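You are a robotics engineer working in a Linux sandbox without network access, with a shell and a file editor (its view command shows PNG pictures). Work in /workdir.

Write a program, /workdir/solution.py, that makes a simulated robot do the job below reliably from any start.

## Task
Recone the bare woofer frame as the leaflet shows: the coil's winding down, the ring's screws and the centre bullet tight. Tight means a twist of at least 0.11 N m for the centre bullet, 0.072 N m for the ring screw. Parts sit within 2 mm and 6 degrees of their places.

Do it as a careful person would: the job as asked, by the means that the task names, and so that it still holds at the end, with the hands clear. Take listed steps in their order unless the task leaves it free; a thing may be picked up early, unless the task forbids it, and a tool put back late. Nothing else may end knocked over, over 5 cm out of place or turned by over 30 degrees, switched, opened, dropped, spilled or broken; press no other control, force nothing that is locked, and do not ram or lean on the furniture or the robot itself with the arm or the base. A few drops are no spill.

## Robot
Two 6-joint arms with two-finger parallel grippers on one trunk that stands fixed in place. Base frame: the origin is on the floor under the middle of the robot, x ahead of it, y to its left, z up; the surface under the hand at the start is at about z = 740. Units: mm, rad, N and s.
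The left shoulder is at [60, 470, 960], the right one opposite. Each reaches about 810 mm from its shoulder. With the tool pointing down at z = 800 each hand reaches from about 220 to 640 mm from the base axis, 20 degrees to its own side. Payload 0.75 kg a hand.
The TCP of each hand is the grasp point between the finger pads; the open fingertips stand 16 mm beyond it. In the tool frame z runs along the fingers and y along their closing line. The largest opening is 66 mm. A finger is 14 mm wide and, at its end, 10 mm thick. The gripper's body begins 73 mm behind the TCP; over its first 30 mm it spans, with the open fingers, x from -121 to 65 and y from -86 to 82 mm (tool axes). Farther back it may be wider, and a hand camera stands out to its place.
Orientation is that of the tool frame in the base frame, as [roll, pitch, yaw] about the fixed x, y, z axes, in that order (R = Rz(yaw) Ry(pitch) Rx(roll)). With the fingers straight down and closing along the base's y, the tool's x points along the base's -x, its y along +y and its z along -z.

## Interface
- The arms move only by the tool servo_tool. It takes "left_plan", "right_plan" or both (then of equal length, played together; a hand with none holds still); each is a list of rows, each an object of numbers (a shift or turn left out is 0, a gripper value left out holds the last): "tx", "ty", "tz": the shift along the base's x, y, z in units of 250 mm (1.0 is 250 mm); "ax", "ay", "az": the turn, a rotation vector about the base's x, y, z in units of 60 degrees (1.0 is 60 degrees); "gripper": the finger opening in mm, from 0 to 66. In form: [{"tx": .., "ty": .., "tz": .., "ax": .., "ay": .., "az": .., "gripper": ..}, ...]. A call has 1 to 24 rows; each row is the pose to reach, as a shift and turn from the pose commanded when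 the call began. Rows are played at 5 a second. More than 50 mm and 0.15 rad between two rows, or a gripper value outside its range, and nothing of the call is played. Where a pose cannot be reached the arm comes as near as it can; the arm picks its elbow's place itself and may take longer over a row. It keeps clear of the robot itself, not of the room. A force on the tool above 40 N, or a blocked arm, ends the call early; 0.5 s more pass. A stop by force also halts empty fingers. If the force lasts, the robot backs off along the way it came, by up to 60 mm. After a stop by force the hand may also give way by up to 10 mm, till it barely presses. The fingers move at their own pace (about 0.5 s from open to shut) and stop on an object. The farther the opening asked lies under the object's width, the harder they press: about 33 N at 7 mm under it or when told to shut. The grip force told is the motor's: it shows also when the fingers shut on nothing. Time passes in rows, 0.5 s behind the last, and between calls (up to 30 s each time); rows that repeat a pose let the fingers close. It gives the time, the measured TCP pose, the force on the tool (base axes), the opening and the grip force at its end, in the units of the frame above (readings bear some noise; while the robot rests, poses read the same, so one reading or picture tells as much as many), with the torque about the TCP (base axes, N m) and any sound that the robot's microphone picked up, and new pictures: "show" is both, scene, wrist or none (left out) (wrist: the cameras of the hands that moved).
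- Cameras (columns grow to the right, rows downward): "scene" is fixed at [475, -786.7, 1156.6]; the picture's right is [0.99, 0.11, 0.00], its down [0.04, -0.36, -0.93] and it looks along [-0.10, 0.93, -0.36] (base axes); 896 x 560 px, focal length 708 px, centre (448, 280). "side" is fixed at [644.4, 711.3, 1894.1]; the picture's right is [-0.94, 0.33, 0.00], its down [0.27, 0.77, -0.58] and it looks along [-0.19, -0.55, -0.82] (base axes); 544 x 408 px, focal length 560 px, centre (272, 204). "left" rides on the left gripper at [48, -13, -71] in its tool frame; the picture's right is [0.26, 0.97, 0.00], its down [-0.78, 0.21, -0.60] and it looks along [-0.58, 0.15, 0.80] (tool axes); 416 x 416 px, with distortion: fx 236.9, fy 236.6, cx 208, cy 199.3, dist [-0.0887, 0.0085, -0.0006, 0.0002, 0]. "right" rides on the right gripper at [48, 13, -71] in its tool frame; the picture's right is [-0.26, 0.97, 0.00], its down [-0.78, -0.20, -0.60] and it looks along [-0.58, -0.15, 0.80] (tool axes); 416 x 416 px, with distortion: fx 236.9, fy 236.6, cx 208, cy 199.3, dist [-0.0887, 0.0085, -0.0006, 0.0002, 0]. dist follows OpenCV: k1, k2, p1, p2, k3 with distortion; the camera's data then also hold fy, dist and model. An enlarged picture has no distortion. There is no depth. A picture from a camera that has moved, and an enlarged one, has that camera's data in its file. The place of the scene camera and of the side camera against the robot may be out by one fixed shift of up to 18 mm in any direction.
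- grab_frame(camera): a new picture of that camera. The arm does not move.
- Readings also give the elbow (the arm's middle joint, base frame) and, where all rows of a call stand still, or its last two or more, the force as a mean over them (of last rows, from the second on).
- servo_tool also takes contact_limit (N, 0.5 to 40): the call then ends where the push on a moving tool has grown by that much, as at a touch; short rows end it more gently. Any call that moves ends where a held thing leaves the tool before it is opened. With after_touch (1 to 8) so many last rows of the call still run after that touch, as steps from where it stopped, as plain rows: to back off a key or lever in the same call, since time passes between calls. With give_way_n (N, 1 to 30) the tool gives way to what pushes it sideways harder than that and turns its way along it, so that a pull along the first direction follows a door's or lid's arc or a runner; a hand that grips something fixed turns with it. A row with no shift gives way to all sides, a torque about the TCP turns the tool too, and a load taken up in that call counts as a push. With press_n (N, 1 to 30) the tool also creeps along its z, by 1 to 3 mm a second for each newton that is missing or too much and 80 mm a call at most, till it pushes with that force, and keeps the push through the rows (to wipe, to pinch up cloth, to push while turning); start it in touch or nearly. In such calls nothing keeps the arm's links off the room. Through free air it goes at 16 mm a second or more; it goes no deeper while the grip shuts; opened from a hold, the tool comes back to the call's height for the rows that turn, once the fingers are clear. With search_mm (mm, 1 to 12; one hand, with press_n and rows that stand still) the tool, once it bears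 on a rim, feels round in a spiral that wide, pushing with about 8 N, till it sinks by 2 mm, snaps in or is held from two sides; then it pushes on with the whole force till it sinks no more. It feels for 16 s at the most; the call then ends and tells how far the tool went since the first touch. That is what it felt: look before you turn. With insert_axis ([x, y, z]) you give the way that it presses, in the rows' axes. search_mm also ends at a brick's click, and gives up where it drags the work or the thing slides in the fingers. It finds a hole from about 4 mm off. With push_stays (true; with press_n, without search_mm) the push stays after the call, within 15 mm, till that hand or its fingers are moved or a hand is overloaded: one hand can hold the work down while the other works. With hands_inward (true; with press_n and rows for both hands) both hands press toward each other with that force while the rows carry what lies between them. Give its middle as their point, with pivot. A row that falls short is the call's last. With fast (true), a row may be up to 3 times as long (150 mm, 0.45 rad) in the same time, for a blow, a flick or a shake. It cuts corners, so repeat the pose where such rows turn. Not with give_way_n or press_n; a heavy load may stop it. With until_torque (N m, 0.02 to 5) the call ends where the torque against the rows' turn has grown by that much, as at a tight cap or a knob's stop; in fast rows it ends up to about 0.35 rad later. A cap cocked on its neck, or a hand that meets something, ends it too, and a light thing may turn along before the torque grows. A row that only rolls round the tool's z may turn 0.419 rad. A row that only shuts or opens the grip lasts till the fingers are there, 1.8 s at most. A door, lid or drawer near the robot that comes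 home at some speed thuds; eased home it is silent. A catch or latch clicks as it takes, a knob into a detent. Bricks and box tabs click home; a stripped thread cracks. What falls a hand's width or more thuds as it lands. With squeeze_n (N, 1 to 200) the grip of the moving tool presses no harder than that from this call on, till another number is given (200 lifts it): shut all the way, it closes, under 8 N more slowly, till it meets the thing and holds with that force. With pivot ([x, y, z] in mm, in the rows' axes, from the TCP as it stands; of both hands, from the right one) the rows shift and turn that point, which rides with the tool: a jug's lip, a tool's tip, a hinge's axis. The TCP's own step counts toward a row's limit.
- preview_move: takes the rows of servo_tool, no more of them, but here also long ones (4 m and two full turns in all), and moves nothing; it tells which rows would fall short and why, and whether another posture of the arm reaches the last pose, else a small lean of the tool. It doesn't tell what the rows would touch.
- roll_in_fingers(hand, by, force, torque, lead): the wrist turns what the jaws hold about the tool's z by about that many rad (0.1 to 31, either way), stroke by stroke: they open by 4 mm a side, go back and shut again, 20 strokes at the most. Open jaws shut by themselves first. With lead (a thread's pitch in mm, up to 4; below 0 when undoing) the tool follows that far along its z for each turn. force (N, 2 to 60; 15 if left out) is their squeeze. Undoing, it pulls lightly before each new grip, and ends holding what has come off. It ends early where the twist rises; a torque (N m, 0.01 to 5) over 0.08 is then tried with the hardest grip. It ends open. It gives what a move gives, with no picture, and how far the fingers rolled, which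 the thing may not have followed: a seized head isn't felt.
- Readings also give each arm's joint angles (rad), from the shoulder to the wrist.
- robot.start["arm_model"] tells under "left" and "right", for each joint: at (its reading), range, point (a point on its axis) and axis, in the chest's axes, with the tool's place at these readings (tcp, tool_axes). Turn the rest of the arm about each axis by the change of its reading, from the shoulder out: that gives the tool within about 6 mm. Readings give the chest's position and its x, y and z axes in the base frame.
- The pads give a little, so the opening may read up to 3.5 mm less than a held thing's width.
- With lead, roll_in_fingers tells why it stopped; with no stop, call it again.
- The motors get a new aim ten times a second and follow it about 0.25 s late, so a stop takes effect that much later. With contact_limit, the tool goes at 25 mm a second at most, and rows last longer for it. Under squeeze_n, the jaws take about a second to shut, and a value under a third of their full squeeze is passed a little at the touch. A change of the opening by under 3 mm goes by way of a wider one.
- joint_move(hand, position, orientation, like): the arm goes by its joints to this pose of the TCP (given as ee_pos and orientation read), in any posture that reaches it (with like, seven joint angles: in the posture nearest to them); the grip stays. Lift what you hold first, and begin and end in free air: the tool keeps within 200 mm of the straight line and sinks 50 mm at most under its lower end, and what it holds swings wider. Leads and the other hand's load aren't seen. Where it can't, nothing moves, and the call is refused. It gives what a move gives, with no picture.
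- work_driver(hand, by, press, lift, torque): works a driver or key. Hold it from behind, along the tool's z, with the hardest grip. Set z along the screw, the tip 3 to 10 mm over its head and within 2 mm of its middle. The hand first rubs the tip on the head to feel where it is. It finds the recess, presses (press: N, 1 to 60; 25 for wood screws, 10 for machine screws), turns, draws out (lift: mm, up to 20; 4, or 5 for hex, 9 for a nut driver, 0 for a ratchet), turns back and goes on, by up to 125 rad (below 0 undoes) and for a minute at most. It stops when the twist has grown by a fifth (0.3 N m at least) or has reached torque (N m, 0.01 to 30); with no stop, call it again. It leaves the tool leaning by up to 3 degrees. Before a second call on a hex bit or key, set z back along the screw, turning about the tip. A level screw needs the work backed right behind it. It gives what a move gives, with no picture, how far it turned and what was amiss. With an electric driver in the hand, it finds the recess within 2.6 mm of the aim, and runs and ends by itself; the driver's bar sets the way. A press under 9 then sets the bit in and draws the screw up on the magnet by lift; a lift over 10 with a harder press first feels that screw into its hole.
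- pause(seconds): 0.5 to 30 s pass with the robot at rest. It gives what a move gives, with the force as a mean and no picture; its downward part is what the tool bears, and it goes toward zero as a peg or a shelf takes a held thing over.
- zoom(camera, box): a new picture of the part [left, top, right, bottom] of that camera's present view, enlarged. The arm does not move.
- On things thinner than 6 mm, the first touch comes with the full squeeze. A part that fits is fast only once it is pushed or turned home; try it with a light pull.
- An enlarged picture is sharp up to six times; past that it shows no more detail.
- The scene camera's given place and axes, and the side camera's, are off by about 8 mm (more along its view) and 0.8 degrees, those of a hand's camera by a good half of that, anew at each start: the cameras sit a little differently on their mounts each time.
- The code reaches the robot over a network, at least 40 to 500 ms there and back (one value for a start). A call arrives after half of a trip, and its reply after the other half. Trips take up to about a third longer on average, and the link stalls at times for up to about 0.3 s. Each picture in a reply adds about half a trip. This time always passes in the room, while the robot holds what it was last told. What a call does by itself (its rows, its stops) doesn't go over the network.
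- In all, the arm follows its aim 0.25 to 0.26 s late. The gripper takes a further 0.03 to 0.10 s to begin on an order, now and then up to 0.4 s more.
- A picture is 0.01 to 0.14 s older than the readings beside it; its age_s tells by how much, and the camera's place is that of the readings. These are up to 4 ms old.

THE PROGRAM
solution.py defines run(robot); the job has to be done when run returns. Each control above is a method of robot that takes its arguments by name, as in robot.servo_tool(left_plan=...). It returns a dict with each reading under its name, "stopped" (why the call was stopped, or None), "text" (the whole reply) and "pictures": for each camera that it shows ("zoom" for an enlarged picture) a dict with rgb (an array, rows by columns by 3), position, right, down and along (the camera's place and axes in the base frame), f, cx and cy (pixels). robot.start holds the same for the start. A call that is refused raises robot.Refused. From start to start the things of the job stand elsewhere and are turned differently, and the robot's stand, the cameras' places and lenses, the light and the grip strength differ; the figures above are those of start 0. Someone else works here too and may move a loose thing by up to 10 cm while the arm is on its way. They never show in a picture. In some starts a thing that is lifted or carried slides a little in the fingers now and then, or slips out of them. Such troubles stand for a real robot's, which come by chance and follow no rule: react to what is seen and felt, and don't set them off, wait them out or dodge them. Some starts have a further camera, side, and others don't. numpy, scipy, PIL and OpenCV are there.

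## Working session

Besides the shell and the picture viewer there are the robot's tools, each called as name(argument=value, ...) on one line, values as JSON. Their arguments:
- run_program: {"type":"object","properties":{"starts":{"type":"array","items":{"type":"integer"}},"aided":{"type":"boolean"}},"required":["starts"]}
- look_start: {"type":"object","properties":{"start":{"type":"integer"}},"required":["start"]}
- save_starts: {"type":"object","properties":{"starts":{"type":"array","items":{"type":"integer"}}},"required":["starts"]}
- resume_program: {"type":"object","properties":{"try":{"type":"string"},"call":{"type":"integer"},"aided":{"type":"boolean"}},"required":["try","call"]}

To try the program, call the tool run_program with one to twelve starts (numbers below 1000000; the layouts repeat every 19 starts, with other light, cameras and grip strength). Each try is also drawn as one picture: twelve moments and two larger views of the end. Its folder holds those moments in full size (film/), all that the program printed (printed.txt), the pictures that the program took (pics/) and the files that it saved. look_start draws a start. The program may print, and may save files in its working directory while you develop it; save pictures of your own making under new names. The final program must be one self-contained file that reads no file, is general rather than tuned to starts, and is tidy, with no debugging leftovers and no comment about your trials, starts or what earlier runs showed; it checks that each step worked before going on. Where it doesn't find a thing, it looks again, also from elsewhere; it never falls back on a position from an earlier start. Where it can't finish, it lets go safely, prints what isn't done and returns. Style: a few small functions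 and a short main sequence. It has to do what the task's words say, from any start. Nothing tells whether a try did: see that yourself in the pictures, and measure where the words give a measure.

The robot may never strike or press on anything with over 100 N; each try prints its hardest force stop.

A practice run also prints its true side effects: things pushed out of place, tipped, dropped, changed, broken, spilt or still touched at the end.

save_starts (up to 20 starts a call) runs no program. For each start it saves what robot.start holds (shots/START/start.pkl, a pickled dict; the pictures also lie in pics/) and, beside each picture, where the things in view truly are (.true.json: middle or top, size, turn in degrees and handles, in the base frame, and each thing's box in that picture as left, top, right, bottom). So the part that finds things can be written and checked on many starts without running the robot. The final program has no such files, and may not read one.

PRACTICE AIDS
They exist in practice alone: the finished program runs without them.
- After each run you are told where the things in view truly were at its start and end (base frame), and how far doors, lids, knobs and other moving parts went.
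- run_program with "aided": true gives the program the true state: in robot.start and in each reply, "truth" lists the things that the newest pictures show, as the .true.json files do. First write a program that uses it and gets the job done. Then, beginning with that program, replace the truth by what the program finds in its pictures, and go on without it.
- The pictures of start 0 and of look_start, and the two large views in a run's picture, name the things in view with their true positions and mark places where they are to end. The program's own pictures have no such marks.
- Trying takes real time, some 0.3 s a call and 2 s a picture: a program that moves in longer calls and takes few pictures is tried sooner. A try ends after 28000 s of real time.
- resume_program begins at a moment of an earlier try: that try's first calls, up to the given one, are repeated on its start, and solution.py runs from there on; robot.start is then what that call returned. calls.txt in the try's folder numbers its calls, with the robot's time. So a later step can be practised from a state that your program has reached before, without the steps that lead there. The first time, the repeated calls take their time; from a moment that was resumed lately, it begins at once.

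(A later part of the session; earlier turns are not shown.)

run_program(starts=[1,2,5,7,10,6,8,9,12,15,16,18], aided=true)

```text
start 1: the program ran to its end; ended at 712 s after 351 calls; force stops 0; side effects: none; picture: runs/026_start1/film.png
truly, at the start (base frame, mm): bare woofer frame middle [359.0, 81.0, 776.0], turned -102.0 degrees; voice coil middle [403.0, 203.0, 760.0], turned -100.0 degrees; spider ring middle [338.0, 323.0, 754.0], turned -87.0 degrees; paper cone middle [495.0, 355.0, 754.0], turned -139.0 degrees; clamp ring middle [392.0, -195.0, 744.0], turned 4.0 degrees; centre bullet middle [504.0, -91.0, 777.0], turned -97.0 degrees; ring screw middle [574.0, 85.0, 749.0], turned -17.0 degrees; ring screw middle [382.0, -83.0, 749.0], turned 5.0 degrees; ring screw middle [560.0, 216.0, 749.0], turned -150.0 degrees; ring screw middle [494.0, 101.0, 749.0], turned 118.0 degrees; electric cross screwdriver middle [549.0, -148.0, 899.0], turned -90.0 degrees; way bar (green end pushed in: it drives in; red: o middle [544.0, -148.0, 848.0], slid to 5.0 (shut -5.0, open 5.0); cross screwdriver middle [550.0, -234.0, 841.0], turned -90.0 degrees; electric cross screwdriver shaft middle [550.0, -148.0, 795.0], turned to -0.0 degrees (shut 0.0, open 360.0); leaflet middle [746.0, 225.0, 873.0], turned -84.0 degrees
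truly, at the end (base frame, mm): bare woofer frame middle [360.0, 86.0, 776.0], turned -102.0 degrees; voice coil middle [403.0, 203.0, 760.0], turned -100.0 degrees; spider ring middle [338.0, 323.0, 754.0], turned -87.0 degrees; paper cone middle [495.0, 355.0, 754.0], turned -139.0 degrees; clamp ring middle [361.0, 86.0, 809.0], turned -57.0 degrees; centre bullet middle [504.0, -91.0, 777.0], turned -97.0 degrees; ring screw middle [574.0, 85.0, 749.0], turned -17.0 degrees; ring screw middle [324.0, 143.0, 808.0], turned 154.0 degrees; ring screw middle [494.0, 101.0, 749.0], turned 118.0 degrees; scrap tray middle [420.0, -490.0, 754.0], turned -90.0 degrees; cross screwdriver middle [550.0, -234.0, 841.0], turned -90.0 degrees; electric cross screwdriver middle [549.0, -148.0, 899.0], turned -90.0 degrees; mini-speaker body middle [380.0, -680.0, 767.0], turned -90.0 degrees; way bar (green end pushed in: it drives in; red: o middle [544.0, -148.0, 848.0], slid to 5.0 (shut -5.0, open 5.0)
truly, parts that move: way bar (green end pushed in: it drives in; red: o slides from -5 (shut) to 5 (open) mm: 5 at the start, 5 to 5 on the way, 5 at the end; electric cross screwdriver shaft turns from 0 (shut) to 360 (open) degrees: -0 at the start, -0 to -0 on the way, -0 at the end
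Trying again: the ring is no longer under the hand.

start 2: the program ran to its end; ended at 676 s after 375 calls; force stops 0; side effects: none; picture: runs/026_start2/film.png
truly, at the start (base frame, mm): bare woofer frame middle [371.0, 114.0, 776.0], turned -177.0 degrees; voice coil middle [504.0, 117.0, 760.0], turned -15.0 degrees; spider ring middle [329.0, 324.0, 754.0], turned -94.0 degrees; paper cone middle [470.0, 334.0, 758.0], turned 40.0 degrees; clamp ring middle [387.0, -117.0, 744.0], turned -52.0 degrees; centre bullet middle [519.0, 179.0, 777.0], turned 157.0 degrees; ring screw middle [295.0, -64.0, 749.0], turned 105.0 degrees; ring screw middle [471.0, 210.0, 749.0], turned -37.0 degrees; ring screw middle [491.0, 49.0, 749.0], turned 20.0 degrees; ring screw middle [481.0, -68.0, 749.0], turned -44.0 degrees; electric cross screwdriver middle [549.0, -147.0, 899.0], turned -90.0 degrees; way bar (green end pushed in: it drives in; red: o middle [544.0, -147.0, 848.0], slid to 5.0 (shut -5.0, open 5.0); cross screwdriver middle [550.0, -234.0, 841.0], turned -90.0 degrees; electric cross screwdriver shaft middle [550.0, -147.0, 795.0], turned to -0.0 degrees (shut 0.0, open 360.0)
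truly, at the end (base frame, mm): bare woofer frame middle [385.0, 145.0, 776.0], turned -175.0 degrees; voice coil middle [504.0, 117.0, 760.0], turned -15.0 degrees; spider ring middle [329.0, 324.0, 754.0], turned -94.0 degrees; paper cone middle [470.0, 334.0, 758.0], turned 40.0 degrees; clamp ring middle [386.0, 146.0, 809.0], turned -85.0 degrees; centre bullet middle [519.0, 179.0, 777.0], turned 157.0 degrees; ring screw middle [295.0, -64.0, 749.0], turned 105.0 degrees; ring screw middle [429.0, 197.0, 811.0], turned -128.0 degrees; ring screw middle [491.0, 49.0, 749.0], turned 20.0 degrees; ring screw middle [481.0, -68.0, 749.0], turned -44.0 degrees; scrap tray middle [420.0, -490.0, 754.0], turned -90.0 degrees; cross screwdriver middle [550.0, -234.0, 841.0], turned -90.0 degrees; mini-speaker body middle [380.0, -680.0, 767.0], turned -90.0 degrees; electric cross screwdriver middle [549.0, -147.0, 899.0], turned -90.0 degrees
truly, parts that move: way bar (green end pushed in: it drives in; red: o slides from -5 (shut) to 5 (open) mm: 5 at the start, 5 to 5 on the way, 5 at the end; electric cross screwdriver shaft turns from 0 (shut) to 360 (open) degrees: -0 at the start, -0 to -0 on the way, -0 at the end
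Trying again: the ring slipped out of the fingers.

start 5: the program ran to its end; ended at 721 s after 346 calls; force stops 0; side effects: none; picture: runs/026_start5/film.png
truly, at the start (base frame, mm): bare woofer frame middle [373.0, 53.0, 776.0], turned -94.0 degrees; voice coil middle [492.0, 117.0, 760.0], turned 159.0 degrees; spider ring middle [333.0, 283.0, 754.0], turned -95.0 degrees; paper cone middle [475.0, 230.0, 762.0], turned -90.0 degrees; clamp ring middle [377.0, -219.0, 744.0], turned -133.0 degrees; centre bullet middle [570.0, 113.0, 777.0], turned -121.0 degrees; ring screw middle [314.0, -57.0, 749.0], turned -1.0 degrees; ring screw middle [558.0, 57.0, 749.0], turned 14.0 degrees; ring screw middle [483.0, -17.0, 749.0], turned 89.0 degrees; ring screw middle [462.0, -52.0, 749.0], turned 172.0 degrees; electric cross screwdriver middle [549.0, -198.0, 899.0], turned -90.0 degrees; way bar (green end pushed in: it drives in; red: o middle [544.0, -198.0, 848.0], slid to 5.0 (shut -5.0, open 5.0); cross screwdriver middle [550.0, -284.0, 841.0], turned -90.0 degrees; electric cross screwdriver shaft middle [550.0, -198.0, 795.0], turned to -0.0 degrees (shut 0.0, open 360.0)
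truly, at the end (base frame, mm): bare woofer frame middle [372.0, 58.0, 776.0], turned -92.0 degrees; voice coil middle [492.0, 117.0, 760.0], turned 159.0 degrees; spider ring middle [333.0, 283.0, 754.0], turned -95.0 degrees; paper cone middle [475.0, 230.0, 762.0], turned -90.0 degrees; clamp ring middle [372.0, 58.0, 809.0], turned -2.0 degrees; centre bullet middle [570.0, 113.0, 777.0], turned -121.0 degrees; ring screw middle [322.0, 12.0, 808.0], turned 64.0 degrees; ring screw middle [558.0, 57.0, 749.0], turned 14.0 degrees; ring screw middle [483.0, -17.0, 749.0], turned 89.0 degrees; ring screw middle [462.0, -52.0, 749.0], turned 172.0 degrees; scrap tray middle [420.0, -540.0, 754.0], turned -90.0 degrees; cross screwdriver middle [550.0, -284.0, 841.0], turned -90.0 degrees; electric cross screwdriver middle [549.0, -198.0, 899.0], turned -90.0 degrees; way bar (green end pushed in: it drives in; red: o middle [544.0, -198.0, 848.0], slid to 5.0 (shut -5.0, open 5.0)
truly, parts that move: way bar (green end pushed in: it drives in; red: o slides from -5 (shut) to 5 (open) mm: 5 at the start, 5 to 5 on the way, 5 at the end; electric cross screwdriver shaft turns from 0 (shut) to 360 (open) degrees: -0 at the start, -0 to -0 on the way, -0 at the end

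start 7: the program ran to its end; ended at 607 s after 295 calls; force stops 0; side effects: none; picture: runs/026_start7/film.png
truly, at the start (base frame, mm): bare woofer frame middle [351.0, -48.0, 776.0], turned 91.0 degrees; voice coil middle [491.0, 69.0, 760.0], turned -23.0 degrees; spider ring middle [335.0, 230.0, 754.0], turned -90.0 degrees; paper cone middle [475.0, 180.0, 762.0], turned -90.0 degrees; clamp ring middle [401.0, -321.0, 744.0], turned -98.0 degrees; centre bullet middle [480.0, -94.0, 777.0], turned 9.0 degrees; ring screw middle [294.0, 117.0, 749.0], turned -154.0 degrees; ring screw middle [358.0, -189.0, 749.0], turned -5.0 degrees; ring screw middle [381.0, 98.0, 749.0], turned -101.0 degrees; ring screw middle [567.0, 175.0, 749.0], turned -47.0 degrees; electric cross screwdriver middle [549.0, -248.0, 899.0], turned -90.0 degrees; way bar (green end pushed in: it drives in; red: o middle [544.0, -248.0, 848.0], slid to 5.0 (shut -5.0, open 5.0); electric cross screwdriver shaft middle [550.0, -248.0, 795.0], turned to -0.0 degrees (shut 0.0, open 360.0); cross screwdriver middle [550.0, -334.0, 841.0], turned -90.0 degrees
truly, at the end (base frame, mm): bare woofer frame middle [353.0, -43.0, 776.0], turned 95.0 degrees; voice coil middle [491.0, 69.0, 760.0], turned -23.0 degrees; spider ring middle [335.0, 230.0, 754.0], turned -90.0 degrees; paper cone middle [475.0, 180.0, 762.0], turned -90.0 degrees; clamp ring middle [353.0, -42.0, 809.0], turned -85.0 degrees; centre bullet middle [480.0, -94.0, 777.0], turned 9.0 degrees; ring screw middle [294.0, 117.0, 749.0], turned -154.0 degrees; ring screw middle [381.0, 98.0, 749.0], turned -101.0 degrees; ring screw middle [567.0, 175.0, 749.0], turned -47.0 degrees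; cross screwdriver middle [550.0, -334.0, 841.0], turned -90.0 degrees; electric cross screwdriver middle [549.0, -248.0, 899.0], turned -90.0 degrees; way bar (green end pushed in: it drives in; red: o middle [544.0, -248.0, 848.0], slid to 5.0 (shut -5.0, open 5.0); scrap tray middle [420.0, -590.0, 754.0], turned -90.0 degrees; electric cross screwdriver shaft middle [550.0, -248.0, 795.0], turned to -0.0 degrees (shut 0.0, open 360.0)
truly, parts that move: way bar (green end pushed in: it drives in; red: o slides from -5 (shut) to 5 (open) mm: 5 at the start, 5 to 5 on the way, 5 at the end; electric cross screwdriver shaft turns from 0 (shut) to 360 (open) degrees: -0 at the start, -0 to -0 on the way, -0 at the end
Trying again: the ring slipped out of the fingers.
Trying again: the ring slipped out of the fingers.
Trying again: the ring is not to be seen.

start 10: the program ran to its end; ended at 522 s after 266 calls; force stops 0; side effects: none; picture: runs/026_start10/film.png
truly, at the start (base frame, mm): bare woofer frame middle [377.0, 22.0, 776.0], turned -87.0 degrees; voice coil middle [316.0, 398.0, 760.0], turned 11.0 degrees; spider ring middle [335.0, 280.0, 754.0], turned -90.0 degrees; paper cone middle [464.0, 281.0, 758.0], turned -126.0 degrees; clamp ring middle [361.0, -159.0, 744.0], turned -95.0 degrees; centre bullet middle [517.0, 156.0, 777.0], turned 169.0 degrees; ring screw middle [455.0, 150.0, 749.0], turned 104.0 degrees; ring screw middle [472.0, -127.0, 749.0], turned 177.0 degrees; ring screw middle [421.0, -244.0, 749.0], turned -151.0 degrees; ring screw middle [479.0, -69.0, 749.0], turned -163.0 degrees; electric cross screwdriver middle [549.0, -198.0, 899.0], turned -90.0 degrees; way bar (green end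 pushed in: it drives in; red: o middle [544.0, -198.0, 848.0], slid to 5.0 (shut -5.0, open 5.0); cross screwdriver middle [550.0, -284.0, 841.0], turned -90.0 degrees; electric cross screwdriver shaft middle [550.0, -198.0, 795.0], turned to -0.0 degrees (shut 0.0, open 360.0)
truly, at the end (base frame, mm): bare woofer frame middle [379.0, 19.0, 776.0], turned -87.0 degrees; voice coil middle [379.0, 19.0, 772.0], turned -17.0 degrees; spider ring middle [335.0, 280.0, 754.0], turned -90.0 degrees; paper cone middle [464.0, 281.0, 758.0], turned -126.0 degrees; clamp ring middle [361.0, -159.0, 744.0], turned -95.0 degrees; centre bullet middle [495.0, 136.0, 752.0], turned 134.0 degrees; ring screw middle [455.0, 150.0, 749.0], turned 104.0 degrees; ring screw middle [472.0, -127.0, 749.0], turned 177.0 degrees; ring screw middle [421.0, -244.0, 749.0], turned -151.0 degrees; ring screw middle [479.0, -69.0, 749.0], turned -163.0 degrees; cross screwdriver middle [550.0, -284.0, 841.0], turned -90.0 degrees; scrap tray middle [420.0, -540.0, 754.0], turned -90.0 degrees; electric cross screwdriver middle [549.0, -198.0, 899.0], turned -90.0 degrees; way bar (green end pushed in: it drives in; red: o middle [544.0, -198.0, 848.0], slid to 5.0 (shut -5.0, open 5.0)
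truly, parts that move: way bar (green end pushed in: it drives in; red: o slides from -5 (shut) to 5 (open) mm: 5 at the start, 5 to 5 on the way, 5 at the end; electric cross screwdriver shaft turns from 0 (shut) to 360 (open) degrees: -0 at the start, -0 to -0 on the way, -0 at the end
Trying again: the bullet slipped out of the fingers.
Trying again: no arm can take the bullet to its place.
Trying again: the bullet is not where it was.

start 6: the program ran to its end; ended at 549 s after 344 calls; force stops 0; side effects: none; picture: runs/026_start6/film.png
truly, at the start (base frame, mm): bare woofer frame middle [415.0, -112.0, 776.0], turned -92.0 degrees; voice coil middle [342.0, 29.0, 760.0], turned -29.0 degrees; spider ring middle [335.0, 130.0, 754.0], turned -90.0 degrees; paper cone middle [520.0, 119.0, 755.0], turned 146.0 degrees; clamp ring middle [371.0, -304.0, 744.0], turned -77.0 degrees; centre bullet middle [550.0, -53.0, 777.0], turned 63.0 degrees; ring screw middle [579.0, -105.0, 749.0], turned 92.0 degrees; ring screw middle [547.0, -91.0, 749.0], turned 139.0 degrees; ring screw middle [282.0, -98.0, 749.0], turned -39.0 degrees; ring screw middle [609.0, -137.0, 749.0], turned -2.0 degrees; electric cross screwdriver middle [549.0, -348.0, 899.0], turned -90.0 degrees; way bar (green end pushed in: it drives in; red: o middle [544.0, -348.0, 848.0], slid to 5.0 (shut -5.0, open 5.0); cross screwdriver middle [550.0, -434.0, 841.0], turned -90.0 degrees; electric cross screwdriver shaft middle [550.0, -348.0, 795.0], turned to -0.0 degrees (shut 0.0, open 360.0); leaflet middle [763.0, -44.0, 873.0], turned -85.0 degrees; scrap tray middle [420.0, -690.0, 754.0], turned -90.0 degrees
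truly, at the end (base frame, mm): bare woofer frame middle [417.0, -94.0, 776.0], turned 69.0 degrees; voice coil middle [416.0, -94.0, 772.0], turned 126.0 degrees; spider ring middle [335.0, 130.0, 754.0], turned -90.0 degrees; paper cone middle [520.0, 119.0, 755.0], turned 146.0 degrees; clamp ring middle [371.0, -304.0, 744.0], turned -77.0 degrees; centre bullet middle [417.0, -94.0, 803.0], turned -136.0 degrees; ring screw middle [579.0, -105.0, 749.0], turned 92.0 degrees; ring screw middle [547.0, -91.0, 749.0], turned 139.0 degrees; ring screw middle [282.0, -98.0, 749.0], turned -39.0 degrees; ring screw middle [609.0, -137.0, 749.0], turned -2.0 degrees; electric cross screwdriver middle [549.0, -348.0, 899.0], turned -90.0 degrees; cross screwdriver middle [550.0, -434.0, 841.0], turned -90.0 degrees; way bar (green end pushed in: it drives in; red: o middle [544.0, -348.0, 848.0], slid to 5.0 (shut -5.0, open 5.0); electric cross screwdriver shaft middle [550.0, -348.0, 795.0], turned to -0.0 degrees (shut 0.0, open 360.0)
truly, parts that move: way bar (green end pushed in: it drives in; red: o slides from -5 (shut) to 5 (open) mm: 5 at the start, 5 to 5 on the way, 5 at the end; electric cross screwdriver shaft turns from 0 (shut) to 360 (open) degrees: -0 at the start, -0 to -0 on the way, -0 at the end

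start 8: the program ran to its end; ended at 773 s after 405 calls; force stops 0; side effects: none; picture: runs/026_start8/film.png
truly, at the start (base frame, mm): bare woofer frame middle [365.0, -76.0, 776.0], turned 85.0 degrees; voice coil middle [535.0, -64.0, 760.0], turned 160.0 degrees; spider ring middle [335.0, 130.0, 754.0], turned -90.0 degrees; paper cone middle [517.0, 114.0, 758.0], turned -146.0 degrees; clamp ring middle [385.0, -320.0, 744.0], turned -90.0 degrees; centre bullet middle [573.0, -128.0, 777.0], turned 90.0 degrees; ring screw middle [297.0, 43.0, 749.0], turned 61.0 degrees; ring screw middle [426.0, -426.0, 749.0], turned -48.0 degrees; ring screw middle [477.0, -270.0, 749.0], turned 46.0 degrees; ring screw middle [359.0, -207.0, 749.0], turned -61.0 degrees; electric cross screwdriver middle [549.0, -347.0, 899.0], turned -90.0 degrees; way bar (green end pushed in: it drives in; red: o middle [544.0, -347.0, 848.0], slid to 5.0 (shut -5.0, open 5.0); cross screwdriver middle [550.0, -434.0, 841.0], turned -90.0 degrees; electric cross screwdriver shaft middle [550.0, -347.0, 795.0], turned to -0.0 degrees (shut 0.0, open 360.0)
truly, at the end (base frame, mm): bare woofer frame middle [344.0, -104.0, 776.0], turned 119.0 degrees; voice coil middle [344.0, -104.0, 772.0], turned 138.0 degrees; spider ring middle [335.0, 130.0, 754.0], turned -90.0 degrees; paper cone middle [517.0, 114.0, 758.0], turned -146.0 degrees; clamp ring middle [385.0, -320.0, 744.0], turned -90.0 degrees; centre bullet middle [344.0, -104.0, 803.0], turned 133.0 degrees; ring screw middle [297.0, 43.0, 749.0], turned 61.0 degrees; ring screw middle [426.0, -426.0, 749.0], turned -48.0 degrees; ring screw middle [477.0, -270.0, 749.0], turned 46.0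 degrees; ring screw middle [359.0, -207.0, 749.0], turned -61.0 degrees; electric cross screwdriver middle [549.0, -347.0, 899.0], turned -90.0 degrees; cross screwdriver middle [550.0, -434.0, 841.0], turned -90.0 degrees; way bar (green end pushed in: it drives in; red: o middle [544.0, -347.0, 848.0], slid to 5.0 (shut -5.0, open 5.0); electric cross screwdriver shaft middle [550.0, -347.0, 795.0], turned to -0.0 degrees (shut 0.0, open 360.0)
truly, parts that move: way bar (green end pushed in: it drives in; red: o slides from -5 (shut) to 5 (open) mm: 5 at the start, 5 to 5 on the way, 5 at the end; electric cross screwdriver shaft turns from 0 (shut) to 360 (open) degrees: -0 at the start, -0 to -0 on the way, -0 at the end
Trying again: the coil is no longer under the hand.
Trying again: the coil is no longer under the hand.
Trying again: the coil is no longer under the hand.

start 9: the program ran to its end; ended at 739 s after 423 calls; force stops 0; side effects: none; picture: runs/026_start9/film.png
truly, at the start (base frame, mm): bare woofer frame middle [368.0, -18.0, 776.0], turned -90.0 degrees; voice coil middle [324.0, 117.0, 760.0], turned 84.0 degrees; spider ring middle [335.0, 230.0, 754.0], turned -91.0 degrees; paper cone middle [475.0, 180.0, 762.0], turned -90.0 degrees; clamp ring middle [394.0, -254.0, 744.0], turned -91.0 degrees; centre bullet middle [528.0, 41.0, 777.0], turned -85.0 degrees; ring screw middle [376.0, -120.0, 749.0], turned 37.0 degrees; ring screw middle [596.0, 230.0, 749.0], turned -158.0 degrees; ring screw middle [491.0, 75.0, 749.0], turned 162.0 degrees; ring screw middle [332.0, -132.0, 749.0], turned -76.0 degrees; electric cross screwdriver middle [549.0, -248.0, 899.0], turned -90.0 degrees; way bar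 (green end pushed in: it drives in; red: o middle [544.0, -248.0, 848.0], slid to 5.0 (shut -5.0, open 5.0); cross screwdriver middle [550.0, -334.0, 841.0], turned -90.0 degrees; electric cross screwdriver shaft middle [550.0, -248.0, 795.0], turned to -0.0 degrees (shut 0.0, open 360.0)
truly, at the end (base frame, mm): bare woofer frame middle [369.0, -20.0, 776.0], turned -90.0 degrees; voice coil middle [369.0, -20.0, 772.0], turned 47.0 degrees; spider ring middle [369.0, -20.0, 778.0], turned -117.0 degrees; paper cone middle [369.0, -20.0, 796.0], turned -116.0 degrees; clamp ring middle [394.0, -254.0, 744.0], turned -91.0 degrees; centre bullet middle [528.0, 41.0, 777.0], turned -85.0 degrees; ring screw middle [596.0, 230.0, 749.0], turned -158.0 degrees; ring screw middle [491.0, 75.0, 749.0], turned 162.0 degrees; ring screw middle [332.0, -132.0, 749.0], turned -76.0 degrees; cross screwdriver middle [550.0, -334.0, 841.0], turned -90.0 degrees; electric cross screwdriver middle [549.0, -248.0, 899.0], turned -90.0 degrees; scrap tray middle [420.0, -590.0, 754.0], turned -90.0 degrees; way bar (green end pushed in: it drives in; red: o middle [544.0, -248.0, 848.0], slid to 5.0 (shut -5.0, open 5.0)
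truly, parts that move: way bar (green end pushed in: it drives in; red: o slides from -5 (shut) to 5 (open) mm: 5 at the start, 5 to 5 on the way, 5 at the end; electric cross screwdriver shaft turns from 0 (shut) to 360 (open) degrees: -0 at the start, -0 to -0 on the way, -0 at the end
Trying again: the cone does not sit in its place.
Trying again: the cone is not to be seen.
Trying again: the cone is not to be seen.

start 12: the program ran to its end; ended at 809 s after 412 calls; force stops 0; side effects: none; picture: runs/026_start12/film.png
truly, at the start (base frame, mm): bare woofer frame middle [331.0, -43.0, 776.0], turned -84.0 degrees; voice coil middle [515.0, 28.0, 760.0], turned 142.0 degrees; spider ring middle [289.0, 179.0, 754.0], turned -83.0 degrees; paper cone middle [449.0, 235.0, 754.0], turned 170.0 degrees; clamp ring middle [316.0, -282.0, 744.0], turned -72.0 degrees; centre bullet middle [518.0, 81.0, 777.0], turned 123.0 degrees; ring screw middle [436.0, -61.0, 749.0], turned -100.0 degrees; ring screw middle [333.0, -282.0, 749.0], turned -59.0 degrees; ring screw middle [432.0, -295.0, 749.0], turned -141.0 degrees; ring screw middle [495.0, -33.0, 749.0], turned 142.0 degrees; electric cross screwdriver middle [499.0, -298.0, 899.0], turned -90.0 degrees; cross screwdriver middle [500.0, -384.0, 841.0], turned -90.0 degrees; way bar (green end pushed in: it drives in; red: o middle [494.0, -298.0, 848.0], slid to 5.0 (shut -5.0, open 5.0); electric cross screwdriver shaft middle [500.0, -298.0, 795.0], turned to -0.0 degrees (shut 0.0, open 360.0); scrap tray middle [370.0, -640.0, 754.0], turned -90.0 degrees; glue bottle middle [800.0, -430.0, 827.0], turned -90.0 degrees
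truly, at the end (base frame, mm): bare woofer frame middle [334.0, -49.0, 776.0], turned -84.0 degrees; voice coil middle [335.0, -49.0, 772.0], turned -172.0 degrees; spider ring middle [334.0, -49.0, 778.0], turned 9.0 degrees; paper cone middle [335.0, -49.0, 796.0], turned 132.0 degrees; clamp ring middle [316.0, -282.0, 744.0], turned -72.0 degrees; centre bullet middle [518.0, 81.0, 777.0], turned 123.0 degrees; ring screw middle [436.0, -61.0, 749.0], turned -100.0 degrees; ring screw middle [333.0, -282.0, 749.0], turned -59.0 degrees; ring screw middle [432.0, -295.0, 749.0], turned -141.0 degrees; ring screw middle [495.0, -33.0, 749.0], turned 142.0 degrees; electric cross screwdriver middle [499.0, -298.0, 899.0], turned -90.0 degrees; cross screwdriver middle [500.0, -384.0, 841.0], turned -90.0 degrees; way bar (green end pushed in: it drives in; red: o middle [494.0, -298.0, 848.0], slid to 5.0 (shut -5.0, open 5.0); electric cross screwdriver shaft middle [500.0, -298.0, 795.0], turned to -0.0 degrees (shut 0.0, open 360.0)
truly, parts that move: way bar (green end pushed in: it drives in; red: o slides from -5 (shut) to 5 (open) mm: 5 at the start, 5 to 5 on the way, 5 at the end; electric cross screwdriver shaft turns from 0 (shut) to 360 (open) degrees: -0 at the start, -0 to -0 on the way, -0 at the end
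Trying again: the cone does not sit in its place.
Trying again: the cone is not to be seen.
Trying again: the cone is not to be seen.

start 15: the program ran to its end; ended at 865 s after 460 calls; force stops 0; side effects: none; picture: runs/026_start15/film.png
truly, at the start (base frame, mm): bare woofer frame middle [356.0, 131.0, 776.0], turned 8.0 degrees; voice coil middle [331.0, 260.0, 760.0], turned -105.0 degrees; spider ring middle [333.0, 327.0, 754.0], turned -89.0 degrees; paper cone middle [483.0, 368.0, 754.0], turned -124.0 degrees; clamp ring middle [383.0, -134.0, 744.0], turned -87.0 degrees; centre bullet middle [475.0, 172.0, 777.0], turned 99.0 degrees; ring screw middle [584.0, 84.0, 749.0], turned -44.0 degrees; ring screw middle [394.0, -7.0, 749.0], turned -123.0 degrees; ring screw middle [484.0, -106.0, 749.0], turned 164.0 degrees; ring screw middle [501.0, 117.0, 749.0], turned -172.0 degrees; electric cross screwdriver middle [549.0, -148.0, 899.0], turned -90.0 degrees; way bar (green end pushed in: it drives in; red: o middle [544.0, -148.0, 848.0], slid to 5.0 (shut -5.0, open 5.0); cross screwdriver middle [550.0, -234.0, 841.0], turned -90.0 degrees; electric cross screwdriver shaft middle [550.0, -148.0, 795.0], turned to -0.0 degrees (shut 0.0, open 360.0); leaflet middle [726.0, 243.0, 873.0], turned -84.0 degrees
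truly, at the end (base frame, mm): bare woofer frame middle [356.0, 131.0, 776.0], turned 8.0 degrees; voice coil middle [356.0, 132.0, 772.0], turned -93.0 degrees; spider ring middle [356.0, 132.0, 778.0], turned -106.0 degrees; paper cone middle [357.0, 131.0, 796.0], turned -161.0 degrees; clamp ring middle [383.0, -134.0, 744.0], turned -87.0 degrees; centre bullet middle [475.0, 172.0, 777.0], turned 99.0 degrees; ring screw middle [584.0, 84.0, 749.0], turned -44.0 degrees; ring screw middle [394.0, -7.0, 749.0], turned -123.0 degrees; ring screw middle [484.0, -106.0, 749.0], turned 164.0 degrees; ring screw middle [501.0, 117.0, 749.0], turned -172.0 degrees; scrap tray middle [420.0, -490.0, 754.0], turned -90.0 degrees; cross screwdriver middle [550.0, -234.0, 841.0], turned -90.0 degrees; mini-speaker body middle [380.0, -680.0, 767.0], turned -90.0 degrees; electric cross screwdriver middle [549.0, -148.0, 899.0], turned -90.0 degrees
truly, parts that move: way bar (green end pushed in: it drives in; red: o slides from -5 (shut) to 5 (open) mm: 5 at the start, 5 to 5 on the way, 5 at the end; electric cross screwdriver shaft turns from 0 (shut) to 360 (open) degrees: -0 at the start, -0 to -0 on the way, -0 at the end
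Trying again: the cone does not sit in its place.
Trying again: the cone is not to be seen.
Trying again: the cone is not to be seen.

start 16: the program ran to its end; ended at 916 s after 482 calls; force stops 0; side effects: none; picture: runs/026_start16/film.png
truly, at the start (base frame, mm): bare woofer frame middle [406.0, 19.0, 776.0], turned -167.0 degrees; voice coil middle [419.0, 226.0, 760.0], turned -162.0 degrees; spider ring middle [335.0, 280.0, 754.0], turned -90.0 degrees; paper cone middle [453.0, 326.0, 754.0], turned -93.0 degrees; clamp ring middle [364.0, -218.0, 744.0], turned -72.0 degrees; centre bullet middle [551.0, 242.0, 777.0], turned 157.0 degrees; ring screw middle [357.0, 171.0, 749.0], turned -70.0 degrees; ring screw middle [378.0, -117.0, 749.0], turned 167.0 degrees; ring screw middle [476.0, 135.0, 749.0], turned -92.0 degrees; ring screw middle [475.0, -120.0, 749.0], turned -15.0 degrees; electric cross screwdriver middle [549.0, -198.0, 899.0], turned -90.0 degrees; way bar (green end pushed in: it drives in; red: o middle [544.0, -198.0, 848.0], slid to 5.0 (shut -5.0, open 5.0); cross screwdriver middle [550.0, -284.0, 841.0], turned -90.0 degrees; leaflet middle [744.0, 41.0, 873.0], turned -100.0 degrees
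truly, at the end (base frame, mm): bare woofer frame middle [407.0, 17.0, 776.0], turned -167.0 degrees; voice coil middle [408.0, 17.0, 772.0], turned 87.0 degrees; spider ring middle [408.0, 17.0, 778.0], turned -111.0 degrees; paper cone middle [408.0, 17.0, 796.0], turned -126.0 degrees; clamp ring middle [364.0, -218.0, 744.0], turned -72.0 degrees; centre bullet middle [551.0, 242.0, 777.0], turned 157.0 degrees; ring screw middle [357.0, 171.0, 749.0], turned -70.0 degrees; ring screw middle [378.0, -117.0, 749.0], turned 167.0 degrees; ring screw middle [476.0, 135.0, 749.0], turned -92.0 degrees; ring screw middle [475.0, -120.0, 749.0], turned -15.0 degrees; cross screwdriver middle [550.0, -284.0, 841.0], turned -90.0 degrees; scrap tray middle [420.0, -540.0, 754.0], turned -90.0 degrees; electric cross screwdriver middle [549.0, -198.0, 899.0], turned -90.0 degrees; way bar (green end pushed in: it drives in; red: o middle [544.0, -198.0, 848.0], slid to 5.0 (shut -5.0, open 5.0)
truly, parts that move: way bar (green end pushed in: it drives in; red: o slides from -5 (shut) to 5 (open) mm: 5 at the start, 5 to 5 on the way, 5 at the end; electric cross screwdriver shaft turns from 0 (shut) to 360 (open) degrees: -0 at the start, -0 to -0 on the way, -0 at the end
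Trying again: the coil is not where it was.
Trying again: the cone does not sit in its place.
Trying again: the cone is not to be seen.
Trying again: the cone is not to be seen.

start 18: the program ran to its end; ended at 815 s after 442 calls; force stops 1, the hardest at 40 N; side effects: none; picture: runs/026_start18/film.png
truly, at the start (base frame, mm): bare woofer frame middle [359.0, 1.0, 776.0], turned -8.0 degrees; voice coil middle [561.0, 212.0, 760.0], turned -88.0 degrees; spider ring middle [341.0, 283.0, 754.0], turned -87.0 degrees; paper cone middle [471.0, 342.0, 754.0], turned -158.0 degrees; clamp ring middle [401.0, -202.0, 744.0], turned 178.0 degrees; centre bullet middle [432.0, 125.0, 777.0], turned -166.0 degrees; ring screw middle [405.0, 162.0, 749.0], turned 47.0 degrees; ring screw middle [308.0, 127.0, 749.0], turned 90.0 degrees; ring screw middle [511.0, 55.0, 749.0], turned -39.0 degrees; ring screw middle [494.0, -23.0, 749.0], turned -9.0 degrees; electric cross screwdriver middle [549.0, -198.0, 899.0], turned -90.0 degrees; way bar (green end pushed in: it drives in; red: o middle [544.0, -198.0, 848.0], slid to 5.0 (shut -5.0, open 5.0); cross screwdriver middle [550.0, -284.0, 841.0], turned -90.0 degrees; electric cross screwdriver shaft middle [550.0, -198.0, 795.0], turned to -0.0 degrees (shut 0.0, open 360.0); leaflet middle [726.0, 179.0, 873.0], turned -88.0 degrees
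truly, at the end (base frame, mm): bare woofer frame middle [362.0, -3.0, 776.0], turned -8.0 degrees; voice coil middle [362.0, -3.0, 772.0], turned -110.0 degrees; spider ring middle [362.0, -4.0, 778.0], turned -120.0 degrees; paper cone middle [362.0, -3.0, 796.0], turned 159.0 degrees; clamp ring middle [401.0, -202.0, 744.0], turned 178.0 degrees; centre bullet middle [432.0, 125.0, 777.0], turned -166.0 degrees; ring screw middle [405.0, 162.0, 749.0], turned 47.0 degrees; ring screw middle [308.0, 127.0, 749.0], turned 90.0 degrees; ring screw middle [511.0, 55.0, 749.0], turned -39.0 degrees; ring screw middle [494.0, -23.0, 749.0], turned -9.0 degrees; scrap tray middle [420.0, -540.0, 754.0], turned -90.0 degrees; cross screwdriver middle [550.0, -284.0, 841.0], turned -90.0 degrees; electric cross screwdriver middle [549.0, -198.0, 899.0], turned -90.0 degrees; way bar (green end pushed in: it drives in; red: o middle [544.0, -198.0, 848.0], slid to 5.0 (shut -5.0, open 5.0)
truly, parts that move: way bar (green end pushed in: it drives in; red: o slides from -5 (shut) to 5 (open) mm: 5 at the start, 5 to 5 on the way, 5 at the end; electric cross screwdriver shaft turns from 0 (shut) to 360 (open) degrees: -0 at the start, -0 to -0 on the way, -0 at the end
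Trying again: the cone does not sit in its place.
Trying again: the cone is not to be seen.
Trying again: the cone is not to be seen.
```

```bash
cd /workdir; for s in 1 5; do echo "== $s"; sed -n '/> take_stance/,$p' runs/026_start$s/out.txt | grep -v '^      c' | grep -v "roll [0-9]* -" | cut -c1-190 | sed 's/until_torque/T/' ; done
```

```text
== 1
> take_stance 219 t 437.5 w 531 cpu 40 screw
  fit watch_woofer/s frame [222] [0.07 0.26 0.  ] [0.  0.  0.2] 0.66 at [355.5  83.9 779. ] true [360.0, 83.0, 776.0] y-103 t0
  fit watch_woofer frame [222, 223] [-0.   -0.18  0.  ] [ 0.   0.  -0.7] 0.69 at [355.3  83.7 779. ] true [360.0, 83.0, 776.0] y-103 t0
< take_stance left sweep 3.6 span 426 tilt 0
STATE 0 ['[324.0, 140.0, 813.0] y-177 t0', '[360.0, 83.0, 776.0] y-103 t0']
    !! 232 ['stopped in row 9 (left hand): the torque grew by the amount asked; the commanded pose is now the measured one']
    roll 232 3.6 2.337 {'T': 0.03} tw 0.10 [321.19 143.81 812.85] [ 5.2 -6.4  0.9] 19.0
STATE 0.0 ['[324.0, 140.0, 813.0] y-173 t0', '[360.0, 83.0, 776.0] y-103 t0']
    roll 235 3.6 3.611 {'T': 0.06} tw 0.01 [319.82 143.87 812.98] [-4.9  5.5 -0.1] 19.0
STATE 0.0 ['[324.0, 140.0, 813.0] y-173 t0', '[360.0, 83.0, 776.0] y-103 t0']
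    grip 238 8.2 26.0
    roll 239 3.6 3.62 {'T': 0.06} tw -0.01 [316.51 139.66 815.39] [-0.5 -4.8  7.1] 8.2
STATE 3.6 ['[325.0, 142.0, 812.0] y-16 t0', '[361.0, 84.0, 776.0] y-103 t0']
    grip 242 7.9 26.0
    roll 243 3.6 3.63 {'T': 0.09} tw 0.05 [317.38 141.12 815.68] [-2.2  0.   3.6] 7.9
STATE 7.2 ['[325.0, 142.0, 812.0] y138 t0', '[360.0, 85.0, 776.0] y-103 t0']
    grip 246 7.8 25.7
    roll 247 3.6 3.619 {'T': 0.12} tw 0.04 [317.67 141.94 815.08] [-5.   2.1  1.1] 7.8
STATE 10.9 ['[324.0, 143.0, 811.0] y-65 t0', '[360.0, 85.0, 776.0] y-103 t0']
    grip 250 7.5 25.4
    roll 251 3.6 3.625 {'T': 0.06} tw -0.01 [317.19 141.58 816.58] [-10.3   8.9   2.2] 7.4
STATE 14.5 ['[324.0, 143.0, 811.0] y89 t0', '[360.0, 85.0, 776.0] y-103 t0']
    grip 254 7.5 25.6
    roll 255 3.6 3.619 {'T': 0.09} tw 0.01 [317.81 141.92 816.18] [-7.7  6.2  0.9] 7.5
STATE 18.1 ['[324.0, 143.0, 810.0] y-121 t0', '[360.0, 85.0, 776.0] y-103 t0']
    grip 258 7.6 26.4
    roll 259 3.6 3.622 {'T': 0.12} tw 0.06 [317.68 142.21 815.59] [-9.4  7.8  3.2] 7.6
STATE 21.7 ['[324.0, 143.0, 810.0] y36 t0', '[360.0, 86.0, 776.0] y-103 t0']
    grip 262 7.5 25.8
    roll 263 3.6 3.613 {'T': 0.06} tw 0.00 [318.31 142.23 815.48] [-6.2  5.3  4.4] 7.5
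STATE 25.3 ['[324.0, 143.0, 809.0] y-172 t0', '[360.0, 85.0, 776.0] y-103 t0']
    grip 266 7.8 26.0
    roll 267 3.6 3.626 {'T': 0.09} tw -0.06 [318.72 142.79 814.87] [-4.   3.3  1.8] 7.3
STATE 29.0 ['[324.0, 143.0, 809.0] y0 t0', '[360.0, 85.0, 776.0] y-103 t0']
    grip 270 7.7 26.1
    roll 271 3.6 3.621 {'T': 0.06} tw 0.06 [317.97 142.53 814.8 ] [-6.7  3.4  1.8] 7.7
STATE 32.6 ['[324.0, 143.0, 808.0] y142 t0', '[360.0, 86.0, 776.0] y-103 t0']
    grip 274 8.1 26.2
    roll 275 3.6 3.618 {'T': 0.06} tw -0.07 [317.61 142.98 814.08] [-7.1  7.2  0.6] 7.5
STATE 36.2 ['[324.0, 144.0, 808.0] y-58 t0', '[360.0, 86.0, 776.0] y-103 t0']
    grip 278 7.6 26.4
    roll 279 3.6 3.614 {'T': 0.06} tw -0.07 [319.64 143.72 813.78] [-9.6 11.8 -0.2] 7.3
STATE 39.8 ['[324.0, 143.0, 808.0] y154 t0', '[360.0, 86.0, 776.0] y-103 t0']
    grip 282 0.0 18.0
    roll 283 3.6 3.619 {'T': 0.06} tw -0.06 [319.27 140.47 816.66] [-3.   1.9  3.6] 0.0
STATE 43.4 ['[324.0, 144.0, 808.0] y154 t0', '[360.0, 86.0, 776.0] y-103 t0']
    grip 286 0.0 20.4
    roll 287 3.6 3.626 {'T': 0.06} tw 0.06 [319.3  140.04 816.87] [ 2.2 -4.9  3.6] 0.0
STATE 47.1 ['[324.0, 144.0, 808.0] y154 t0', '[360.0, 86.0, 776.0] y-103 t0']
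    grip 290 0.0 20.3
    roll 291 3.6 3.622 {'T': 0.06} tw -0.05 [319.44 140.05 816.67] [ 0.3 -3.1  4.4] 0.0
STATE 50.7 ['[324.0, 144.0, 808.0] y154 t0', '[360.0, 86.0, 776.0] y-103 t0']
    grip 294 0.0 20.0
    roll 295 3.6 3.633 {'T': 0.06} tw 0.00 [319.92 141.3  816.67] [-7.1  7.4  1.8] 0.0
STATE 54.3 ['[324.0, 143.0, 808.0] y154 t0', '[360.0, 86.0, 776.0] y-103 t0']
    grip 298 0.0 20.4
    roll 299 3.6 3.627 {'T': 0.06} tw 0.05 [319.87 140.36 816.56] [-4.7  1.8  3.1] 0.0
STATE 58.0 ['[324.0, 143.0, 808.0] y154 t0', '[360.0, 86.0, 776.0] y-103 t0']
    grip 302 0.0 20.1
    roll 303 3.6 3.627 {'T': 0.06} tw 0.03 [319.22 140.24 816.57] [-3.3  0.6  3.4] 0.0
STATE 61.6 ['[324.0, 143.0, 808.0] y154 t0', '[360.0, 86.0, 776.0] y-103 t0']
    grip 306 0.0 20.1
    roll 307 3.6 3.619 {'T': 0.06} tw 0.09 [319.61 140.38 816.46] [-3.9  0.5  2.3] 0.0
STATE 65.2 ['[324.0, 144.0, 808.0] y154 t0', '[360.0, 86.0, 776.0] y-103 t0']
    grip 310 0.0 20.1
    roll 311 3.6 3.628 {'T': 0.06} tw 0.04 [318.62 140.25 816.77] [-3.5  3.3  2.9] 0.0
STATE 68.8 ['[324.0, 143.0, 808.0] y154 t0', '[360.0, 86.0, 776.0] y-103 t0']
    grip 314 0.0 20.3
    roll 315 3.6 3.62 {'T': 0.06} tw 0.06 [318.79 140.04 816.86] [-2.6  1.8  3.5] 0.0
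STATE 72.4 ['[323.0, 144.0, 808.0] y154 t0', '[360.0, 86.0, 776.0] y-102 t0']
    grip 318 0.0 20.2
    roll 319 0.8 0.792 {'T': 0.08} tw 0.02 [323.22 141.68 816.61] [  6.7 -10.1   6.6] 0.0
STATE 73.2 ['[323.0, 144.0, 808.0] y154 t0', '[360.0, 86.0, 776.0] y-102 t0']
    grip 322 0.0 20.1
    roll 323 0.8 0.79 {'T': 0.1} tw 0.01 [322.91 141.12 816.69] [  8.1 -10.9   5.6] 0.0
STATE 74.0 ['[323.0, 143.0, 808.0] y154 t0', '[360.0, 86.0, 776.0] y-102 t0']
    grip 326 0.0 19.9
    roll 327 0.8 0.775 {'T': 0.12} tw -0.10 [322.89 141.36 816.5 ] [ 4.9 -6.   5.1] 0.0
STATE 74.8 ['[323.0, 144.0, 808.0] y154 t0', '[360.0, 86.0, 776.0] y-102 t0']
    grip 330 0.0 20.5
    roll 331 0.8 0.788 {'T': 0.15} tw -0.00 [323.07 140.62 816.7 ] [  6.8 -10.6   5.4] 0.0
STATE 75.6 ['[323.0, 144.0, 808.0] y154 t0', '[360.0, 86.0, 776.0] y-102 t0']
    grip 334 0.0 20.4
    roll 335 0.8 0.791 {'T': 0.2} tw -0.04 [322.97 141.77 816.7 ] [ 6.9 -8.1  9.2] 0.0
STATE 76.4 ['[324.0, 143.0, 808.0] y154 t0', '[360.0, 86.0, 776.0] y-102 t0']
    grip 338 0.0 20.3
    roll 339 0.8 0.782 {'T': 0.3} tw -0.07 [322.2  141.66 816.61] [ 6.2 -9.2  9.6] 0.0
STATE 77.2 ['[324.0, 143.0, 808.0] y154 t0', '[360.0, 86.0, 776.0] y-102 t0']
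    grip 342 0.0 20.1
    roll 343 0.8 0.779 {'T': 0.1} tw -0.12 [322.51 141.38 816.8 ] [ 4.7 -6.7  5.9] 0.0
STATE 77.9 ['[324.0, 143.0, 808.0] y154 t0', '[360.0, 86.0, 776.0] y-102 t0']
END t 712.0 w 938
== 5
> take_stance 213 t 450.9 w 507 cpu 37 screw
  fit watch_woofer/s frame [216] [ 0.08 -0.15  0.  ] [ 0.  0. -1.] 0.67 at [378.2  59.3 779. ] true [373.0, 55.0, 776.0] y-95 t0
  fit watch_woofer frame [216, 217] [0.46 1.04 0.  ] [ 0.  0. -1.] 0.66 at [378.2  59.3 779. ] true [373.0, 55.0, 776.0] y-95 t0
< take_stance right sweep 3.6 span 558 tilt 0
STATE 0 ['[321.0, 11.0, 813.0] y86 t0', '[373.0, 55.0, 776.0] y-95 t0']
    roll 227 3.6 3.591 {'T': 0.03} tw -0.06 [325.45  15.89 812.04] [-3.9 -7.8  1.3] 18.7
STATE 0.0 ['[321.0, 11.0, 813.0] y86 t0', '[373.0, 55.0, 776.0] y-95 t0']
    roll 230 3.6 3.593 {'T': 0.06} tw -0.01 [322.28  17.34 811.77] [-2.5 -2.2  2.9] 18.7
STATE 0.0 ['[320.0, 12.0, 813.0] y85 t0', '[373.0, 55.0, 776.0] y-95 t0']
    grip 233 7.6 33.0
    !! 234 ['stopped in row 7 (right hand): the torque grew by the amount asked; the commanded pose is now the measured one']
    roll 234 3.6 1.739 {'T': 0.06} tw 0.04 [325.23  14.93 811.8 ] [-2.7 -5.4 -1.1] 7.6
STATE 1.7 ['[320.0, 12.0, 812.0] y-12 t0', '[373.0, 55.0, 776.0] y-95 t0']
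    grip 237 8.0 33.2
    roll 238 3.6 3.612 {'T': 0.09} tw -0.04 [326.46  14.61 817.24] [-10.8 -21.   -0.1] 7.9
STATE 5.4 ['[320.0, 12.0, 812.0] y141 t0', '[373.0, 55.0, 776.0] y-95 t0']
    grip 241 7.3 32.9
    roll 242 3.6 3.613 {'T': 0.12} tw 0.00 [326.38  15.12 816.85] [-10.8 -20.9  -0.4] 7.4
STATE 9.0 ['[320.0, 12.0, 811.0] y-68 t0', '[373.0, 55.0, 776.0] y-95 t0']
    grip 245 7.6 32.6
    roll 246 3.6 3.617 {'T': 0.06} tw 0.02 [326.38  15.22 816.65] [ -9.5 -19.6   0.9] 7.5
STATE 12.6 ['[320.0, 12.0, 811.0] y74 t0', '[373.0, 55.0, 776.0] y-95 t0']
    grip 249 8.1 33.2
    roll 250 3.6 3.62 {'T': 0.09} tw -0.01 [326.05  15.2  816.14] [-10.1 -21.3  -0.2] 8.1
STATE 16.2 ['[320.0, 12.0, 811.0] y-130 t0', '[372.0, 55.0, 776.0] y-95 t0']
    grip 253 0.1 25.6
    roll 254 3.6 3.613 {'T': 0.12} tw 0.04 [326.28  15.   818.43] [-10.6 -21.8   0.5] 0.1
STATE 19.8 ['[320.0, 11.0, 810.0] y93 t0', '[372.0, 55.0, 776.0] y-95 t0']
    grip 257 7.4 32.4
    roll 258 3.6 3.615 {'T': 0.06} tw -0.04 [325.88  15.02 815.25] [-10.7 -19.4  -0.3] 7.3
STATE 23.4 ['[320.0, 11.0, 810.0] y-106 t0', '[372.0, 55.0, 776.0] y-95 t0']
    grip 261 0.1 22.9
    roll 262 3.6 3.621 {'T': 0.09} tw -0.03 [325.95  14.88 817.82] [ -9.  -17.8   1.3] 0.1
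STATE 27.0 ['[320.0, 11.0, 809.0] y122 t0', '[372.0, 55.0, 776.0] y-94 t0']
    grip 265 0.0 26.2
    roll 266 3.6 3.614 {'T': 0.12} tw 0.00 [326.06  14.98 817.52] [ -7.  -14.6   1.4] 0.0
STATE 30.7 ['[320.0, 10.0, 809.0] y-27 t0', '[371.0, 56.0, 776.0] y-93 t0']
    grip 269 0.0 25.9
    roll 270 3.6 3.616 {'T': 0.06} tw -0.01 [326.44  15.06 817.42] [-10.6 -22.5   0.3] 0.0
STATE 34.3 ['[320.0, 10.0, 809.0] y-161 t0', '[371.0, 56.0, 776.0] y-93 t0']
    grip 273 0.1 26.0
    roll 274 3.6 3.616 {'T': 0.06} tw 0.03 [326.26  14.98 817.22] [-10.1 -19.3   1.8] 0.1
STATE 37.9 ['[320.0, 10.0, 809.0] y68 t0', '[371.0, 56.0, 776.0] y-93 t0']
    grip 277 0.1 25.8
    roll 278 3.6 3.61 {'T': 0.06} tw -0.02 [326.14  15.18 817.13] [ -7.7 -17.4   1.1] 0.1
STATE 41.5 ['[320.0, 10.0, 808.0] y-79 t0', '[371.0, 56.0, 776.0] y-93 t0']
    grip 281 0.0 25.7
    roll 282 3.6 3.615 {'T': 0.06} tw -0.04 [326.15  14.58 817.52] [-11.1 -22.    0.7] 0.0
STATE 45.1 ['[320.0, 10.0, 808.0] y145 t0', '[371.0, 56.0, 776.0] y-93 t0']
    grip 285 0.0 25.9
    roll 286 3.6 3.612 {'T': 0.06} tw 0.01 [325.76  14.58 817.02] [-10.3 -20.7   0.4] 0.0
STATE 48.7 ['[320.0, 10.0, 808.0] y73 t0', '[370.0, 56.0, 776.0] y-93 t0']
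    grip 289 0.2 25.8
    roll 290 3.6 3.615 {'T': 0.06} tw 0.01 [326.18  14.5  817.63] [-11.1 -21.6  -0.6] 0.2
STATE 52.3 ['[320.0, 10.0, 808.0] y68 t0', '[370.0, 56.0, 776.0] y-93 t0']
    grip 293 0.2 25.9
    roll 294 3.6 3.614 {'T': 0.06} tw 0.02 [326.44  14.3  817.44] [-10.2 -21.8  -0.2] 0.2
STATE 56.0 ['[320.0, 10.0, 808.0] y66 t0', '[370.0, 56.0, 776.0] y-93 t0']
    grip 297 0.1 26.0
    roll 298 3.6 3.617 {'T': 0.06} tw 0.03 [326.18  14.79 816.43] [ -9.8 -21.4  -0.4] 0.1
STATE 59.6 ['[320.0, 10.0, 808.0] y66 t0', '[370.0, 56.0, 776.0] y-93 t0']
    grip 301 0.1 25.4
    roll 302 3.6 3.611 {'T': 0.06} tw -0.04 [326.43  14.89 818.03] [-11.5 -21.3  -0.5] 0.1
STATE 63.2 ['[320.0, 10.0, 808.0] y65 t0', '[370.0, 56.0, 776.0] y-93 t0']
    grip 305 0.2 26.0
    roll 306 3.6 3.622 {'T': 0.06} tw 0.02 [326.08  14.78 817.62] [-10.7 -21.5   0. ] 0.2
STATE 66.8 ['[320.0, 10.0, 808.0] y64 t0', '[370.0, 56.0, 776.0] y-93 t0']
    grip 309 0.0 25.9
    roll 310 3.6 3.615 {'T': 0.06} tw 0.00 [325.88  14.99 817.12] [-11.3 -21.5   0.1] 0.0
STATE 70.4 ['[320.0, 10.0, 808.0] y63 t0', '[370.0, 56.0, 776.0] y-93 t0']
    grip 313 0.0 25.9
    roll 314 0.8 0.793 {'T': 0.08} tw -0.03 [326.3   17.8  815.81] [11.2 20.   4.8] 0.0
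STATE 71.2 ['[320.0, 10.0, 808.0] y63 t0', '[370.0, 56.0, 776.0] y-93 t0']
    grip 317 0.2 25.5
    roll 318 0.8 0.795 {'T': 0.1} tw -0.02 [325.91  17.41 815.81] [10.  18.9  5.2] 0.2
STATE 72.0 ['[321.0, 11.0, 808.0] y64 t0', '[371.0, 57.0, 776.0] y-93 t0']
    grip 321 0.2 25.3
    roll 322 0.8 0.794 {'T': 0.12} tw 0.02 [325.56  17.95 815.98] [ 9.5 18.2  5. ] 0.2
STATE 72.8 ['[321.0, 11.0, 808.0] y64 t0', '[371.0, 57.0, 776.0] y-93 t0']
    grip 325 0.0 26.0
    roll 326 0.8 0.796 {'T': 0.15} tw -0.01 [325.58  17.77 815.89] [2.5 4.3 2.8] 0.0
STATE 73.6 ['[321.0, 11.0, 808.0] y64 t0', '[371.0, 57.0, 776.0] y-92 t0']
    grip 329 0.1 26.4
    roll 330 0.8 0.792 {'T': 0.2} tw 0.00 [325.81  18.51 815.91] [10.1 17.8  1.7] 0.1
STATE 74.4 ['[321.0, 11.0, 808.0] y64 t0', '[371.0, 57.0, 776.0] y-92 t0']
    grip 333 0.0 25.6
    roll 334 0.8 0.795 {'T': 0.3} tw -0.01 [325.71  18.57 815.86] [10.8 22.1  4.1] 0.0
STATE 75.2 ['[322.0, 12.0, 808.0] y64 t0', '[372.0, 58.0, 776.0] y-92 t0']
    grip 337 0.0 25.7
    roll 338 0.8 0.786 {'T': 0.1} tw -0.01 [325.51  18.07 815.86] [ 9.7 20.5  3.5] 0.0
STATE 76.0 ['[322.0, 12.0, 808.0] y64 t0', '[372.0, 58.0, 776.0] y-92 t0']
END t 721.0 w 959
```

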